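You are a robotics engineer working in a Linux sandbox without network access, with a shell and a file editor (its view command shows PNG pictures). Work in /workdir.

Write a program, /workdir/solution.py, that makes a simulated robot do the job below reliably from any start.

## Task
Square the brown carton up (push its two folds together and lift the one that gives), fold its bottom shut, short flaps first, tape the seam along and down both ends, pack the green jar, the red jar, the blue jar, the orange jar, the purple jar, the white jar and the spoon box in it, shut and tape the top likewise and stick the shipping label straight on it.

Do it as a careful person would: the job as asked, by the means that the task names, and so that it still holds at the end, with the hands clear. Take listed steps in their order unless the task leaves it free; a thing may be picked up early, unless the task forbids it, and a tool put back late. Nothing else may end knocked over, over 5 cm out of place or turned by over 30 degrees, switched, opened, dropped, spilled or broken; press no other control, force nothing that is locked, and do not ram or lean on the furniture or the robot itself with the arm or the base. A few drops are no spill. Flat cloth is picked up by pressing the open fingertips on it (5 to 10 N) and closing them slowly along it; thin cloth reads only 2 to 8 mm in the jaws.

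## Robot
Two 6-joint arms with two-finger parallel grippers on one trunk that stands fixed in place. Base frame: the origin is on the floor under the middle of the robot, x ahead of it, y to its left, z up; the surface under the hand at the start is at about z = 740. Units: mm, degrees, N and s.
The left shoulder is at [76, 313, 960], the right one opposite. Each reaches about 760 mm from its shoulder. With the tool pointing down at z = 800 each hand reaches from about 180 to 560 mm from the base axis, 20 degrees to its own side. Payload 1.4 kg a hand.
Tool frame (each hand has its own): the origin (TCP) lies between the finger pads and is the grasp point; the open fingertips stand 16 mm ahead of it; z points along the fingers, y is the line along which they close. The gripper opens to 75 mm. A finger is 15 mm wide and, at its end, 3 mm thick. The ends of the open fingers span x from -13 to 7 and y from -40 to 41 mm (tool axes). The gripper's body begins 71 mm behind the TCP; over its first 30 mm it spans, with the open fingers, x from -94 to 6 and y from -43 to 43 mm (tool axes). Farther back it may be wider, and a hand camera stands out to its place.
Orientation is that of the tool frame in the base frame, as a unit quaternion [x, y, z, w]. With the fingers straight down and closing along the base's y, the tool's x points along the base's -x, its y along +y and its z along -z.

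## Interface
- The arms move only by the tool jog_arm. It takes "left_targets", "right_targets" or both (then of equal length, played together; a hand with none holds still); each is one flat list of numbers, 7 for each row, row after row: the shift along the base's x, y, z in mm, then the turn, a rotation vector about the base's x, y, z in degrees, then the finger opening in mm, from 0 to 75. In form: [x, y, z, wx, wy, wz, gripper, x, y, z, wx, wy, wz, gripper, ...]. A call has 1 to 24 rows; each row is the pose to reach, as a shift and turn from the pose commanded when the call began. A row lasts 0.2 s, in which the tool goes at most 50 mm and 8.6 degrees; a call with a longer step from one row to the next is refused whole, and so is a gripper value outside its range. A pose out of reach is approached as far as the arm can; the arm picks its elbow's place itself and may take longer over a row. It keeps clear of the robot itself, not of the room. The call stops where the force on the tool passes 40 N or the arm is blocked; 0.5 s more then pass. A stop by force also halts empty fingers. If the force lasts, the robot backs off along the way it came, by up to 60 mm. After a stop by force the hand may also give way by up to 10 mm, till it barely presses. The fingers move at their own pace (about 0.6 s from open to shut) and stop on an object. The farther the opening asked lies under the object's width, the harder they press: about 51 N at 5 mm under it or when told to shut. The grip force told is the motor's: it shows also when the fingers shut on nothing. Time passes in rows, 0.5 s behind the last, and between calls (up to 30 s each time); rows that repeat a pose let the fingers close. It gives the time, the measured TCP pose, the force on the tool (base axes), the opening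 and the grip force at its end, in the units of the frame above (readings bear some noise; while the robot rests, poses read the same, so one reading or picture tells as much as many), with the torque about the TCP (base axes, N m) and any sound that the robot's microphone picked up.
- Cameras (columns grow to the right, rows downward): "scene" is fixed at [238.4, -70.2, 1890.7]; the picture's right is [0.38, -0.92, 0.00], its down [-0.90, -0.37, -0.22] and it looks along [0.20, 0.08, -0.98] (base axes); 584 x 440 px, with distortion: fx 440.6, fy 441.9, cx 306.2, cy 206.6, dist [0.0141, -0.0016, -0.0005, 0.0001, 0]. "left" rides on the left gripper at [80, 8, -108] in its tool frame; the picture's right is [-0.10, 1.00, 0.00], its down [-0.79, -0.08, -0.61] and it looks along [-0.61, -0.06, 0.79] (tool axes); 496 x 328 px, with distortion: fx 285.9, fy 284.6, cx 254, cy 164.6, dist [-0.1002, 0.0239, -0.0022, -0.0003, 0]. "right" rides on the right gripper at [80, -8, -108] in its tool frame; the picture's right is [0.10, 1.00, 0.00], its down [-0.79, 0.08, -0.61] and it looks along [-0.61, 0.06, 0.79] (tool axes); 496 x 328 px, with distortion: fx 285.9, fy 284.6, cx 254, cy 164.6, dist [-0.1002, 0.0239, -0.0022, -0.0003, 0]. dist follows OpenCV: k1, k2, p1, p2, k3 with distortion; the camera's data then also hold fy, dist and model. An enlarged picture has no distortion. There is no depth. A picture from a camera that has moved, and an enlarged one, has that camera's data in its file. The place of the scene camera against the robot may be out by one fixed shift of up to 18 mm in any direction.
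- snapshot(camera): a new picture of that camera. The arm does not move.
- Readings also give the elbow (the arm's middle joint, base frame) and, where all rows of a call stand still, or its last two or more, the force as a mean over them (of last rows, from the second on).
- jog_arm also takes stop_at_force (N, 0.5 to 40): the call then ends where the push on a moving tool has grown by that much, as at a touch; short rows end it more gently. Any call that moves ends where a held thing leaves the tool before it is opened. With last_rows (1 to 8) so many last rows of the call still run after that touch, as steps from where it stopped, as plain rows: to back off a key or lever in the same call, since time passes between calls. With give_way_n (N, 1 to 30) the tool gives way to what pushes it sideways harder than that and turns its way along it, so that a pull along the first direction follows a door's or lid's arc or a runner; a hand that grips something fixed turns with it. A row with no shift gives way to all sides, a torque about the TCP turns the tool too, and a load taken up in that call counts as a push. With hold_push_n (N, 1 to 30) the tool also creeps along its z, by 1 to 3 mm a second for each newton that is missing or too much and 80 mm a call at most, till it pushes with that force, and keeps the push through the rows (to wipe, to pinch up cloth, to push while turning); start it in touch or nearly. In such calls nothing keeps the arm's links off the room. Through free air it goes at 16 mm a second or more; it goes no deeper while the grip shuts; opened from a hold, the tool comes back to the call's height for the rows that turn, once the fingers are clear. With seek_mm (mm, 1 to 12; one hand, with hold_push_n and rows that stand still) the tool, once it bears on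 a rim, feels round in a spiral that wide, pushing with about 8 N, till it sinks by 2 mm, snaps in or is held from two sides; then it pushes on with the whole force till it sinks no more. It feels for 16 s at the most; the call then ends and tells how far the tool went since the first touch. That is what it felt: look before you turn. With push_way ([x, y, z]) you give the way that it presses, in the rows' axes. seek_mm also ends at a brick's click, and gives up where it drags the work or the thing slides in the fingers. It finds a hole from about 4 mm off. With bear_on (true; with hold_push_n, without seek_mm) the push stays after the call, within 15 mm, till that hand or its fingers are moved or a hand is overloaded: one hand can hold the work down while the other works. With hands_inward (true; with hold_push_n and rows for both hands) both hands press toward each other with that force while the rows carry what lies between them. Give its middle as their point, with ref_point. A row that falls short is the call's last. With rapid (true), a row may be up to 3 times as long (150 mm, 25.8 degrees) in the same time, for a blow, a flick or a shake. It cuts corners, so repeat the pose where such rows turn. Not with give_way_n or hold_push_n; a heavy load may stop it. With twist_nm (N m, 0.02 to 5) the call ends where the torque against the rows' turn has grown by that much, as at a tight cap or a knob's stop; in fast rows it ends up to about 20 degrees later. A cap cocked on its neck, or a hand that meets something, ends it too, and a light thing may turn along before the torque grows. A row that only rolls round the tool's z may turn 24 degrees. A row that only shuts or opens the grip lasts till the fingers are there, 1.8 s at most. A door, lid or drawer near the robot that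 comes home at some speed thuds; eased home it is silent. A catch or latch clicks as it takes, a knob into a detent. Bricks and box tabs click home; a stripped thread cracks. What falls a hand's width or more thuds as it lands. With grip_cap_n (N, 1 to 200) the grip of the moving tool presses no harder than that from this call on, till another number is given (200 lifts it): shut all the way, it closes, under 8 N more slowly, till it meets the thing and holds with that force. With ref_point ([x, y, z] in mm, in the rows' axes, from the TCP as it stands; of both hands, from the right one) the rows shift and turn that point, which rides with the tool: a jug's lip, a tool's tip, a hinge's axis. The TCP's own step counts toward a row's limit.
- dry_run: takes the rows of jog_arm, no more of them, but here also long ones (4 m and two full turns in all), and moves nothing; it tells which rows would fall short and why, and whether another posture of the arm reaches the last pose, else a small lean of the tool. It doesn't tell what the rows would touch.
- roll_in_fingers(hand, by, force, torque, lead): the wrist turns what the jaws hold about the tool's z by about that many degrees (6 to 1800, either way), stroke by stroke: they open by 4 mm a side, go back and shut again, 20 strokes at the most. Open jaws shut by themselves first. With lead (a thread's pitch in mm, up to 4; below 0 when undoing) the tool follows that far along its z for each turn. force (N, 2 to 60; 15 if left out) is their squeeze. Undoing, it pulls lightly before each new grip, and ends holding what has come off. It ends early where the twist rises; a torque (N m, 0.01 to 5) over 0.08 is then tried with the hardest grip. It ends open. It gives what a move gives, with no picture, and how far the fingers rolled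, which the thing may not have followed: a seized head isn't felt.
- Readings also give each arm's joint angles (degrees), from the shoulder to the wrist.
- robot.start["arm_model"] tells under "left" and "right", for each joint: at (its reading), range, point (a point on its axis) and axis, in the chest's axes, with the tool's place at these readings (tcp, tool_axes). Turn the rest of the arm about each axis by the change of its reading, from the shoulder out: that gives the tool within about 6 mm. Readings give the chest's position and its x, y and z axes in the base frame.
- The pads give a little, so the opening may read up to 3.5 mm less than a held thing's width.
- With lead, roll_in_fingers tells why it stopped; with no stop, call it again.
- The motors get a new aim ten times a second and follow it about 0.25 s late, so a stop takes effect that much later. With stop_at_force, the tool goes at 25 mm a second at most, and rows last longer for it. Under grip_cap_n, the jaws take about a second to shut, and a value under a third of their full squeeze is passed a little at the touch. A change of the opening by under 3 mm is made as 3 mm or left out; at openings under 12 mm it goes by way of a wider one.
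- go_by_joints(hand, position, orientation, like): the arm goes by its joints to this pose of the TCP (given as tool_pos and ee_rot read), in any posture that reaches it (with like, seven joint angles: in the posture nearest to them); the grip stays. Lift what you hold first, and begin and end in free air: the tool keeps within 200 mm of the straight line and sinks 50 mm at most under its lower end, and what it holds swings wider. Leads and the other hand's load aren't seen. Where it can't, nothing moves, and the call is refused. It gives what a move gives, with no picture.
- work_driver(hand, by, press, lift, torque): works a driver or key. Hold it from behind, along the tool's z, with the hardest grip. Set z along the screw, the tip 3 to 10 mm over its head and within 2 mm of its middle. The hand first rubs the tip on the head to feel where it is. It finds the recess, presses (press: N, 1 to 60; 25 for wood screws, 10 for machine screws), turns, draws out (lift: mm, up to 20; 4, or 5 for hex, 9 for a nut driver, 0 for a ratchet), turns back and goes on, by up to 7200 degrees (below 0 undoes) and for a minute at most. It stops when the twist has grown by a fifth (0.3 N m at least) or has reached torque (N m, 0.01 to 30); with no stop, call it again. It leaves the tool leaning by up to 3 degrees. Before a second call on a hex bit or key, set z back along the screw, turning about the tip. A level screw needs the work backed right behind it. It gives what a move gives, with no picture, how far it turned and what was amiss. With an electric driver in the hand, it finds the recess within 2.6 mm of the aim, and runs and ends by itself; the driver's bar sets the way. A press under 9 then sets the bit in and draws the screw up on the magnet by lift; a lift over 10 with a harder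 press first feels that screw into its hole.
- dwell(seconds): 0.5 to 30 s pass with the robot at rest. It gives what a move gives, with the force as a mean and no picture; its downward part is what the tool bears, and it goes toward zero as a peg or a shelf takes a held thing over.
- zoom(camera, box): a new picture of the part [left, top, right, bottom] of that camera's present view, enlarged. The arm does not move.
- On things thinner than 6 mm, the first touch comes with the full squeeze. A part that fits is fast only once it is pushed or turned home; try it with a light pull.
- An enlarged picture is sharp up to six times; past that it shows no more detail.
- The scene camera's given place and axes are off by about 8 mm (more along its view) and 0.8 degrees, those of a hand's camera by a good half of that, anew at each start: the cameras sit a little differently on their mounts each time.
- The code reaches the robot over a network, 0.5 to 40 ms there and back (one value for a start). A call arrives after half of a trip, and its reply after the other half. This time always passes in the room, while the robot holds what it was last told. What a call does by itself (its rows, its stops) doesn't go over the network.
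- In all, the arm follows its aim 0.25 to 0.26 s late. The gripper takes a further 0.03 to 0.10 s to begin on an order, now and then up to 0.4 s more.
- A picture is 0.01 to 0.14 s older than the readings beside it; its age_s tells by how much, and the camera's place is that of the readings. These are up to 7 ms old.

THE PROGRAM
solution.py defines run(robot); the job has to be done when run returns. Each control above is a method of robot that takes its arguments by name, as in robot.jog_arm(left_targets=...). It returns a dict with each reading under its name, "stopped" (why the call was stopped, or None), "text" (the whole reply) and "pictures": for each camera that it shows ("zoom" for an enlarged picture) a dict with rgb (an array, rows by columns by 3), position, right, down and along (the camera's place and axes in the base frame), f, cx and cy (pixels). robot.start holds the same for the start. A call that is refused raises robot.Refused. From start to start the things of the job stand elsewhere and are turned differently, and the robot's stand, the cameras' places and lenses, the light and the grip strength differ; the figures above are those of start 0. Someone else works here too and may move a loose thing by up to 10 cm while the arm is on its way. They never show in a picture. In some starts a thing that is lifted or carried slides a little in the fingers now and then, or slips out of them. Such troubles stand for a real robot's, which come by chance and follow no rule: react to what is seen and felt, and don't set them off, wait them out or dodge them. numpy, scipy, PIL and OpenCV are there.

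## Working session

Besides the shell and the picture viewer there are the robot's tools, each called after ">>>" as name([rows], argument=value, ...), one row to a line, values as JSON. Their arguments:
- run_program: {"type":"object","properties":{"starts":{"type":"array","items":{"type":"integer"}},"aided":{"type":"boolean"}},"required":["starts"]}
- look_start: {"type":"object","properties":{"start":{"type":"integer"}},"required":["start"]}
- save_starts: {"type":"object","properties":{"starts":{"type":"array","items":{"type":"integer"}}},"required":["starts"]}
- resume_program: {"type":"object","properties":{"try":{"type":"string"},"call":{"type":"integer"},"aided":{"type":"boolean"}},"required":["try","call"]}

Start 0 reads:
t: 0.0
left_tool_pos: [310.2, 541.8, 959.7]
left_ee_rot: [-0.001, 1.0, 0.006, -0.001]
left_force: [-0.1, -0.7, -0.5]
left_torque: [0.08, -0.01, 0.03]
left_width: 75.0
left_gripper_force: 0.1
left_joint angles: [-39.2, 23.9, 0.0, 80.2, 75.5, 90.6, -39.1]
left_elbow: [158.1, 379.9, 1201.1]
right_tool_pos: [308.9, -127.1, 1000.8]
right_ee_rot: [-0.002, 1.0, 0.002, 0.0]
right_force: [-0.4, 0.2, -0.1]
right_torque: [0.01, -0.01, 0.0]
right_width: 75.0
right_gripper_force: 0.0
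right_joint angles: [30.5, 15.1, 0.0, 82.7, 82.1, 89.8, 30.3]
right_elbow: [137.1, -255.0, 1215.1]
chest position: [-0.1, 0.1, 959.9]
chest axes: [[1.0, -0.0002, 0.0], [0.0002, 1.0, 0.0], [0.0, 0.0, 1.0]]
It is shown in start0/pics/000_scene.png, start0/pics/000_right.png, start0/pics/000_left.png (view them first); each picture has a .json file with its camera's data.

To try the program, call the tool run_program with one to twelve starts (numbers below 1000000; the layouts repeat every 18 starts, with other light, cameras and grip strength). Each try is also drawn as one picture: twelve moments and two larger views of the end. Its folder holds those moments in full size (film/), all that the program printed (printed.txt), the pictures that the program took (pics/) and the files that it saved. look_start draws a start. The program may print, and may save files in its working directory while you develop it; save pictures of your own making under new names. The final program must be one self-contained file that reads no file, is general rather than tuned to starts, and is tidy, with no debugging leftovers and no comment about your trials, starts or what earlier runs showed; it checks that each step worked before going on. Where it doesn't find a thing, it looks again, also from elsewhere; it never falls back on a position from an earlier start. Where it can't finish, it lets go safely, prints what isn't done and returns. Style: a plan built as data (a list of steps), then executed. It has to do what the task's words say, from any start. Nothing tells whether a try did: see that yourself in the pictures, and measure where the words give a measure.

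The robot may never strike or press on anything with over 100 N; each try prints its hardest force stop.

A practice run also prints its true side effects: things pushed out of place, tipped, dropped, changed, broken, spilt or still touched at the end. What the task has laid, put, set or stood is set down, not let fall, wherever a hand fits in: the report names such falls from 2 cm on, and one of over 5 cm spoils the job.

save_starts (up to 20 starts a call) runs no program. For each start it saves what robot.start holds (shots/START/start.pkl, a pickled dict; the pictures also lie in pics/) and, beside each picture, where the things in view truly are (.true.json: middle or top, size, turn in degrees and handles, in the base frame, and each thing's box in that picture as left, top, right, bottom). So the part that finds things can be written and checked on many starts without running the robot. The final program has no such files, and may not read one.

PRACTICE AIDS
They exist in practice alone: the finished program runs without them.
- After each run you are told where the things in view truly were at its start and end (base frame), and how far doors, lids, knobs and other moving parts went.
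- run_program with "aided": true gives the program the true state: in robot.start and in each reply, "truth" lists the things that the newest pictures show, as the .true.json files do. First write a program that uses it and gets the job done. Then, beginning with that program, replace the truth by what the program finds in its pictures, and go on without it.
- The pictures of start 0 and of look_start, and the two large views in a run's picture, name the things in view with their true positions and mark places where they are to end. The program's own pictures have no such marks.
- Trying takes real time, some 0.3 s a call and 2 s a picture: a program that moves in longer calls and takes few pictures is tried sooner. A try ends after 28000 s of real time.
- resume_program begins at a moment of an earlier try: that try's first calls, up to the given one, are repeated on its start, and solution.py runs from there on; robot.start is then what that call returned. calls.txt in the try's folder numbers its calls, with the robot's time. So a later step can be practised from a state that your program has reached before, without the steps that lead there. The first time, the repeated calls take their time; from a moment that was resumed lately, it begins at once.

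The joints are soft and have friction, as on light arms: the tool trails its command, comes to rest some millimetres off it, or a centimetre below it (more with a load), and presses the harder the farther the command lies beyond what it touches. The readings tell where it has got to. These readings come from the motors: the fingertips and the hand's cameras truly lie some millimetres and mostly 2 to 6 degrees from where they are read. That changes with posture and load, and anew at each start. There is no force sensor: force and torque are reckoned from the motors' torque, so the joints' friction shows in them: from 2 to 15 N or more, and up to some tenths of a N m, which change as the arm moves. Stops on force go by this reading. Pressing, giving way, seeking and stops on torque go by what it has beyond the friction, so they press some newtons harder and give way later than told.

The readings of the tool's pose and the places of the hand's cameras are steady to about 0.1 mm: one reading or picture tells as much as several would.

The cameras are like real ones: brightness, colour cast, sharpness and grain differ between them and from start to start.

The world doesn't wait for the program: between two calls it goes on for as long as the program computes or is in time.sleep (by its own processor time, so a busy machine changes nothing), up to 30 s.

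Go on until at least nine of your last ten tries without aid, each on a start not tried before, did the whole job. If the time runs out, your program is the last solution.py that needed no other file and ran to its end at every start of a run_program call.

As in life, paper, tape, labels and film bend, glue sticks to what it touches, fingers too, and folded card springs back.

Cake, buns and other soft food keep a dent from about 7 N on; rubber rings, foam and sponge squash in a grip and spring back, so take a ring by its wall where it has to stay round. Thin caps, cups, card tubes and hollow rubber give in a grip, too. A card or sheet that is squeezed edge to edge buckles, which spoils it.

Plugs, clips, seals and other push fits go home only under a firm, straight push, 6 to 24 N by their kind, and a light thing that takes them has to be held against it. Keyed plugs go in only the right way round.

```bash
cd /workdir; ls -laR . | head -50; nproc; free -g; python3 --version
```

```text
.:
total 16
drwxr-xr-x  4 agent agent 4096 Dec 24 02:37 .
drwxr-xr-x 22 root  root  4096 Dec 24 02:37 ..
drwxr-xr-x  2 agent agent 4096 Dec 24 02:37 pics
drwxr-xr-x  3 agent agent 4096 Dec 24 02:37 start0

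./pics:
total 8
drwxr-xr-x 2 agent agent 4096 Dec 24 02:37 .
drwxr-xr-x 4 agent agent 4096 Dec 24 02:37 ..

./start0:
total 12
drwxr-xr-x 3 agent agent 4096 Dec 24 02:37 .
drwxr-xr-x 4 agent agent 4096 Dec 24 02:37 ..
drwxr-xr-x 2 agent agent 4096 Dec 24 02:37 pics

./start0/pics:
total 796
drwxr-xr-x 2 agent agent   4096 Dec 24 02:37 .
drwxr-xr-x 3 agent agent   4096 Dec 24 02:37 ..
-rw-r--r-- 1 agent agent    276 Jan  1  1970 000_left.json
-rw-r--r-- 1 agent agent 195980 Jan  1  1970 000_left.png
-rw-r--r-- 1 agent agent    276 Jan  1  1970 000_right.json
-rw-r--r-- 1 agent agent 238044 Jan  1  1970 000_right.png
-rw-r--r-- 1 agent agent    273 Jan  1  1970 000_scene.json
-rw-r--r-- 1 agent agent 354906 Jan  1  1970 000_scene.png
2
               total        used        free      shared  buff/cache   available
Mem:               3           0           3           0           0           3
Swap:              0           0           0
Python 3.13.15
```

View /workdir/start0/pics/000_scene.png

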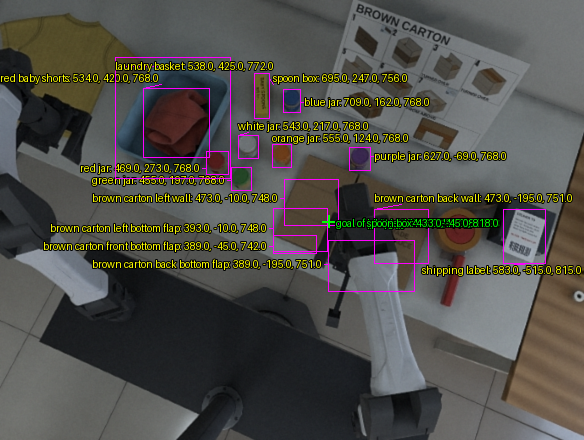

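View /workdir/start0/pics/000_right.png

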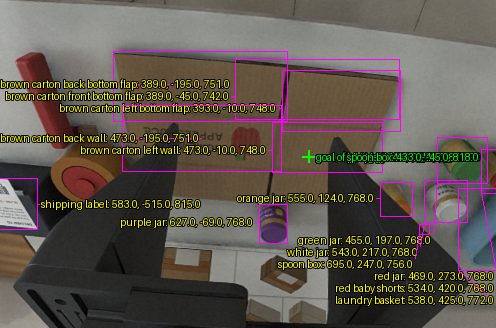

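View /workdir/start0/pics/000_left.png

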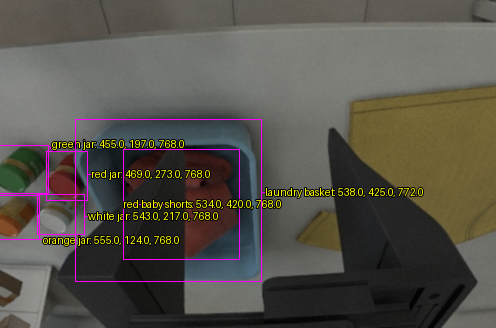

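>>> save_starts(starts=[0,1,2,3,4,5,6,7,8,9,10,11,12,13,14,15,16,17])

```text
shots/0: start.pkl, pics/000_scene.true.json, pics/000_right.true.json, pics/000_left.true.json
shots/1: start.pkl, pics/000_scene.true.json, pics/000_right.true.json, pics/000_left.true.json
shots/2: start.pkl, pics/000_scene.true.json, pics/000_right.true.json, pics/000_left.true.json
shots/3: start.pkl, pics/000_scene.true.json, pics/000_right.true.json, pics/000_left.true.json
shots/4: start.pkl, pics/000_scene.true.json, pics/000_right.true.json, pics/000_left.true.json
shots/5: start.pkl, pics/000_scene.true.json, pics/000_right.true.json, pics/000_left.true.json
shots/6: start.pkl, pics/000_scene.true.json, pics/000_right.true.json, pics/000_left.true.json
shots/7: start.pkl, pics/000_scene.true.json, pics/000_right.true.json, pics/000_left.true.json
shots/8: start.pkl, pics/000_scene.true.json, pics/000_right.true.json, pics/000_left.true.json
shots/9: start.pkl, pics/000_scene.true.json, pics/000_right.true.json, pics/000_left.true.json
shots/10: start.pkl, pics/000_scene.true.json, pics/000_right.true.json, pics/000_left.true.json
shots/11: start.pkl, pics/000_scene.true.json, pics/000_right.true.json, pics/000_left.true.json
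shots/12: start.pkl, pics/000_scene.true.json, pics/000_right.true.json, pics/000_left.true.json
shots/13: start.pkl, pics/000_scene.true.json, pics/000_right.true.json, pics/000_left.true.json
shots/14: start.pkl, pics/000_scene.true.json, pics/000_right.true.json, pics/000_left.true.json
shots/15: start.pkl, pics/000_scene.true.json, pics/000_right.true.json, pics/000_left.true.json
shots/16: start.pkl, pics/000_scene.true.json, pics/000_right.true.json, pics/000_left.true.json
shots/17: start.pkl, pics/000_scene.true.json, pics/000_right.true.json, pics/000_left.true.json
```

```bash
cd /workdir; cat start0/pics/*.json; pip list 2>/dev/null
```

```text
{"position": [230.7, 547.7, 1068.8], "right": [0.0956, 0.9953, 0.0111], "down": [0.7879, -0.0825, 0.6103], "along": [0.6084, -0.0496, -0.7921], "f": 285.9, "cx": 254.0, "cy": 164.6, "fy": 284.6, "dist": [-0.1002, 0.0239, -0.0022, -0.0003, 0], "model": "radial", "age_s": 0.05}{"position": [228.0, -135.1, 1108.6], "right": [-0.1008, 0.9949, 0.0035], "down": [0.7869, 0.0776, 0.6124], "along": [0.609, 0.0645, -0.7906], "f": 285.9, "cx": 254.0, "cy": 164.6, "fy": 284.6, "dist": [-0.1002, 0.0239, -0.0022, -0.0003, 0], "model": "radial", "age_s": 0.053}{"position": [238.4, -70.2, 1890.7], "right": [0.3831, -0.9237, 0.0], "down": [-0.901, -0.3736, -0.2204], "along": [0.2036, 0.0844, -0.9754], "f": 440.6, "cx": 306.2, "cy": 206.6, "fy": 441.9, "dist": [0.0141, -0.0016, -0.0005, 0.0001, 0], "model": "radial", "age_s": 0.04}
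```

```bash
cd /workdir; ls shots/0 shots/0/pics; cat shots/0/pics/000_scene.true.json | python3 -m json.tool --compact; python3 -c "
import pickle
d=pickle.load(open('shots/0/start.pkl','rb'))
for k,v in d.items():
    if k=='pictures':
        for c,p in v.items(): print(c,{a:(b if a!='rgb' else b.shape) for a,b in p.items()})
    else: print(k,':',v)
"; python3 -c "
import numpy,scipy,cv2,PIL; print(numpy.__version__,scipy.__version__,cv2.__version__,PIL.__version__)
import importlib
for m in ['matplotlib','sklearn','torch','mujoco','skimage','numba']:
    try: importlib.import_module(m); print(m,'ok')
    except Exception as e: print(m,'no')
"; which gcc g++ cc
```

```text
shots/0:
pics
start.pkl

shots/0/pics:
000_left.json
000_left.png
000_left.true.json
000_right.json
000_right.png
000_right.true.json
000_scene.json
000_scene.png
000_scene.true.json
{"time_s":0.0,"things":[{"name":"green jar","centre":[455.0,197.0,768.0],"size":[48.0,48.0,56.0],"yaw":146.0,"tilt":0,"foot_top_z":[740.0,796.0],"box":[231,167,251,190]},{"name":"brown carton inside","top":[433.0,-45.0,818.0],"size":[208.0,138.0],"yaw":-90.0},{"name":"red jar","centre":[469.0,273.0,768.0],"size":[48.0,48.0,56.0],"yaw":172.0,"tilt":0,"foot_top_z":[740.0,796.0],"box":[206,151,228,174]},{"name":"blue jar","centre":[709.0,162.0,768.0],"size":[48.0,48.0,56.0],"yaw":-107.0,"tilt":0,"foot_top_z":[740.0,796.0],"box":[283,89,300,112]},{"name":"orange jar","centre":[555.0,124.0,768.0],"size":[48.0,48.0,56.0],"yaw":82.0,"tilt":0,"foot_top_z":[740.0,796.0],"box":[272,144,291,167]},{"name":"purple jar","centre":[627.0,-69.0,768.0],"size":[48.0,48.0,56.0],"yaw":-41.0,"tilt":0,"foot_top_z":[740.0,796.0],"box":[349,147,370,170]},{"name":"white jar","centre":[543.0,217.0,768.0],"size":[48.0,48.0,56.0],"yaw":-95.0,"tilt":0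,"foot_top_z":[740.0,796.0],"box":[238,135,258,158]},{"name":"spoon box","centre":[695.0,247.0,756.0],"size":[115.0,34.0,32.0],"yaw":-154.0,"tilt":0,"foot_top_z":[740.0,772.0],"box":[254,73,269,118]},{"name":"shipping label","centre":[583.0,-515.0,815.0],"size":[76.0,114.0,0.0],"yaw":-90.0,"tilt":0,"foot_top_z":[814.0,816.0],"box":[503,209,545,263]},{"name":"brown carton back bottom flap","centre":[389.0,-195.0,751.0],"handles":[[359.0,-231.0,751.0]],"moves":"turns","axis":[0.0,-1.0,0.0],"pivot":[427.0,-195.0,751.0],"now":0.0,"shut_open":[90.0,0.0],"box":[328,240,414,291]},{"name":"brown carton front bottom flap","centre":[389.0,-45.0,742.0],"handles":[[359.0,-9.0,742.0]],"moves":"turns","axis":[0.0,1.0,0.0],"pivot":[427.0,-45.0,742.0],"now":0.0,"shut_open":[90.0,0.0],"box":[273,235,316,253]},{"name":"brown carton left bottom flap","centre":[393.0,-10.0,748.0],"handles":[[363.0,-34.0,749.0]],"moves":"turns","axis":[0.0,-1.0,0.03],"pivot":[431.0,-10.0,748.0],"now":0.0,"shut_open":[90.0,0.0],"box":[273,208,327,251]},{"name":"brown carton back wall","centre":[473.0,-195.0,751.0],"moves":"turns","axis":[-1.0,0.0,0.0],"pivot":[473.0,-305.0,749.0],"now":178.0,"shut_open":[90.0,0.0],"box":[374,209,428,263]},{"name":"red baby shorts","centre":[534.0,420.0,768.0],"corners":[[626.0,377.0,758.0],[590.0,497.0,752.0],[464.0,494.0,752.0],[469.0,350.0,772.0]],"top_z":811.0,"own_corners":[[516.0,365.0,745.0],[480.0,436.0,745.0],[538.0,459.0,745.0],[570.0,464.0,746.0]],"lies_open":0.33,"neck":[525.0,497.0,773.0],"box":[143,88,209,157]},{"name":"brown carton left wall","centre":[473.0,-10.0,748.0],"moves":"turns","axis":[-1.0,0.0,0.0],"pivot":[473.0,-85.0,749.0],"now":2.0,"shut_open":[90.0,0.0],"box":[284,179,338,225]},{"name":"laundry basket","centre":[538.0,425.0,772.0],"size":[210.0,280.0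,65.0],"yaw":-90.0,"tilt":0,"foot_top_z":[740.0,805.0],"box":[115,57,230,178]}]}
stopped : None
text : t: 0.0
left_tool_pos: [310.2, 541.8, 959.7]
left_ee_rot: [-0.001, 1.0, 0.006, -0.001]
left_force: [-0.1, -0.7, -0.5]
left_torque: [0.08, -0.01, 0.03]
left_width: 75.0
left_gripper_force: 0.1
left_joint angles: [-39.2, 23.9, 0.0, 80.2, 75.5, 90.6, -39.1]
left_elbow: [158.1, 379.9, 1201.1]
right_tool_pos: [308.9, -127.1, 1000.8]
right_ee_rot: [-0.002, 1.0, 0.002, 0.0]
right_force: [-0.4, 0.2, -0.1]
right_torque: [0.01, -0.01, 0.0]
right_width: 75.0
right_gripper_force: 0.0
right_joint angles: [30.5, 15.1, 0.0, 82.7, 82.1, 89.8, 30.3]
right_elbow: [137.1, -255.0, 1215.1]
chest position: [-0.1, 0.1, 959.9]
chest axes: [[1.0, -0.0002, 0.0], [0.0002, 1.0, 0.0], [0.0, 0.0, 1.0]]
t : 0.0
left_tool_pos : [310.2, 541.8, 959.7]
left_ee_rot : [-0.001, 1.0, 0.006, -0.001]
left_force : [-0.1, -0.7, -0.5]
left_torque : [0.08, -0.01, 0.03]
left_width : 75.0
left_gripper_force : 0.1
left_joint angles : [-39.2, 23.9, 0.0, 80.2, 75.5, 90.6, -39.1]
left_elbow : [158.1, 379.9, 1201.1]
right_tool_pos : [308.9, -127.1, 1000.8]
right_ee_rot : [-0.002, 1.0, 0.002, 0.0]
right_force : [-0.4, 0.2, -0.1]
right_torque : [0.01, -0.01, 0.0]
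right_width : 75.0
right_gripper_force : 0.0
right_joint angles : [30.5, 15.1, 0.0, 82.7, 82.1, 89.8, 30.3]
right_elbow : [137.1, -255.0, 1215.1]
chest position : [-0.1, 0.1, 959.9]
chest axes : [[1.0, -0.0002, 0.0], [0.0002, 1.0, 0.0], [0.0, 0.0, 1.0]]
scene {'position': array([ 238.4,  -70.2, 1890.7]), 'right': array([ 0.3831, -0.9237,  0.    ]), 'down': array([-0.901 , -0.3736, -0.2204]), 'along': array([ 0.2036,  0.0844, -0.9754]), 'f': 440.6, 'cx': 306.2, 'cy': 206.6, 'fy': 441.9, 'dist': array([ 0.0141, -0.0016, -0.0005,  0.0001,  0.    ]), 'model': 'radial', 'age_s': 0.04, 'rgb': (440, 584, 3)}
right {'position': array([ 228. , -135.1, 1108.6]), 'right': array([-0.1008,  0.9949,  0.0035]), 'down': array([0.7869, 0.0776, 0.6124]), 'along': array([ 0.609 ,  0.0645, -0.7906]), 'f': 285.9, 'cx': 254.0, 'cy': 164.6, 'fy': 284.6, 'dist': array([-0.1002,  0.0239, -0.0022, -0.0003,  0.    ]), 'model': 'radial', 'age_s': 0.053, 'rgb': (328, 496, 3)}
left {'position': array([ 230.7,  547.7, 1068.8]), 'right': array([0.0956, 0.9953, 0.0111]), 'down': array([ 0.7879, -0.0825,  0.6103]), 'along': array([ 0.6084, -0.0496, -0.7921]), 'f': 285.9, 'cx': 254.0, 'cy': 164.6, 'fy': 284.6, 'dist': array([-0.1002,  0.0239, -0.0022, -0.0003,  0.    ]), 'model': 'radial', 'age_s': 0.05, 'rgb': (328, 496, 3)}
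arm_model : {'left': {'at': [-39.21, 23.89, 0.0, 80.2, 75.54, 90.56, -39.12], 'range': [[-148.0, 173.0], [-88.0, 118.0], [0.0, 0.0], [2.0, 175.0], [-88.0, 88.0], [2.0, 178.0], [-118.0, 118.0]], 'point': [[60.0, 300.0, -40.9], [75.5, 312.6, 0.0], [75.5, 312.6, 0.0], [158.3, 380.2, 241.4], [353.8, 539.7, 239.9], [384.7, 565.0, 166.2], [354.1, 540.4, 130.6]], 'axis': [[0.0, 0.0, -1.0], [-0.6322, 0.7748, 0.0], [0.0, 0.0, 0.0], [-0.6322, 0.7748, 0.0], [-0.6322, 0.7748, 0.0], [0.7748, 0.6322, 0.0066], [0.0011, -0.0118, 0.9999]], 'slides': [False, False, False, False, False, False, False], 'tcp': [309.9, 541.9, -0.3], 'tool_axes': [[-1.0, -0.0017, 0.0011], [-0.0017, 0.9999, 0.0118], [-0.0011, 0.0118, -0.9999]]}, 'right': {'at': [30.51, 15.12, 0.0, 82.7, 82.07, 89.8, 30.35], 'range': [[-148.0, 173.0], [-88.0, 118.0], [0.0, 0.0], [2.0, 175.0], [-88.0, 88.0], [2.0, 178.0], [-118.0, 118.0]], 'point': [[60.0, -300.0, -40.9], [77.2, -289.8, 0.0], [77.2, -289.8, 0.0], [136.6, -254.9, 254.9], [352.7, -127.5, 281.0], [386.9, -107.4, 207.0], [352.8, -127.3, 171.7]], 'axis': [[0.0, 0.0, 1.0], [-0.5077, 0.8615, 0.0], [0.0, 0.0, 0.0], [-0.5077, 0.8615, 0.0], [-0.5077, 0.8615, 0.0], [-0.8615, -0.5077, -0.0019], [-0.0001, 0.0039, -1.0]], 'slides': [False, False, False, False, False, False, False], 'tcp': [308.8, -126.9, 40.7], 'tool_axes': [[-1.0, -0.0029, 0.0001], [-0.0029, 1.0, 0.0039], [-0.0001, 0.0039, -1.0]]}}
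2.3.5 1.16.1 4.12.0 12.3.0
matplotlib no
sklearn no
torch no
mujoco ok
skimage no
numba nowhich: no gcc in (/usr/local/sbin:/usr/local/bin:/usr/sbin:/usr/bin:/sbin:/bin)
which: no g++ in (/usr/local/sbin:/usr/local/bin:/usr/sbin:/usr/bin:/sbin:/bin)
which: no cc in (/usr/local/sbin:/usr/local/bin:/usr/sbin:/usr/bin:/sbin:/bin)
```

```bash
cd /workdir; python3 -c "
from PIL import Image
for g in range(3):
    W=Image.new('RGB',(584*3,440*2))
    for i in range(6):
        W.paste(Image.open(f'shots/{g*6+i}/pics/000_scene.png'),(584*(i%3),440*(i//3)))
    W.save(f'pics/m{g}.png')
"
```

```text
(no output)
```

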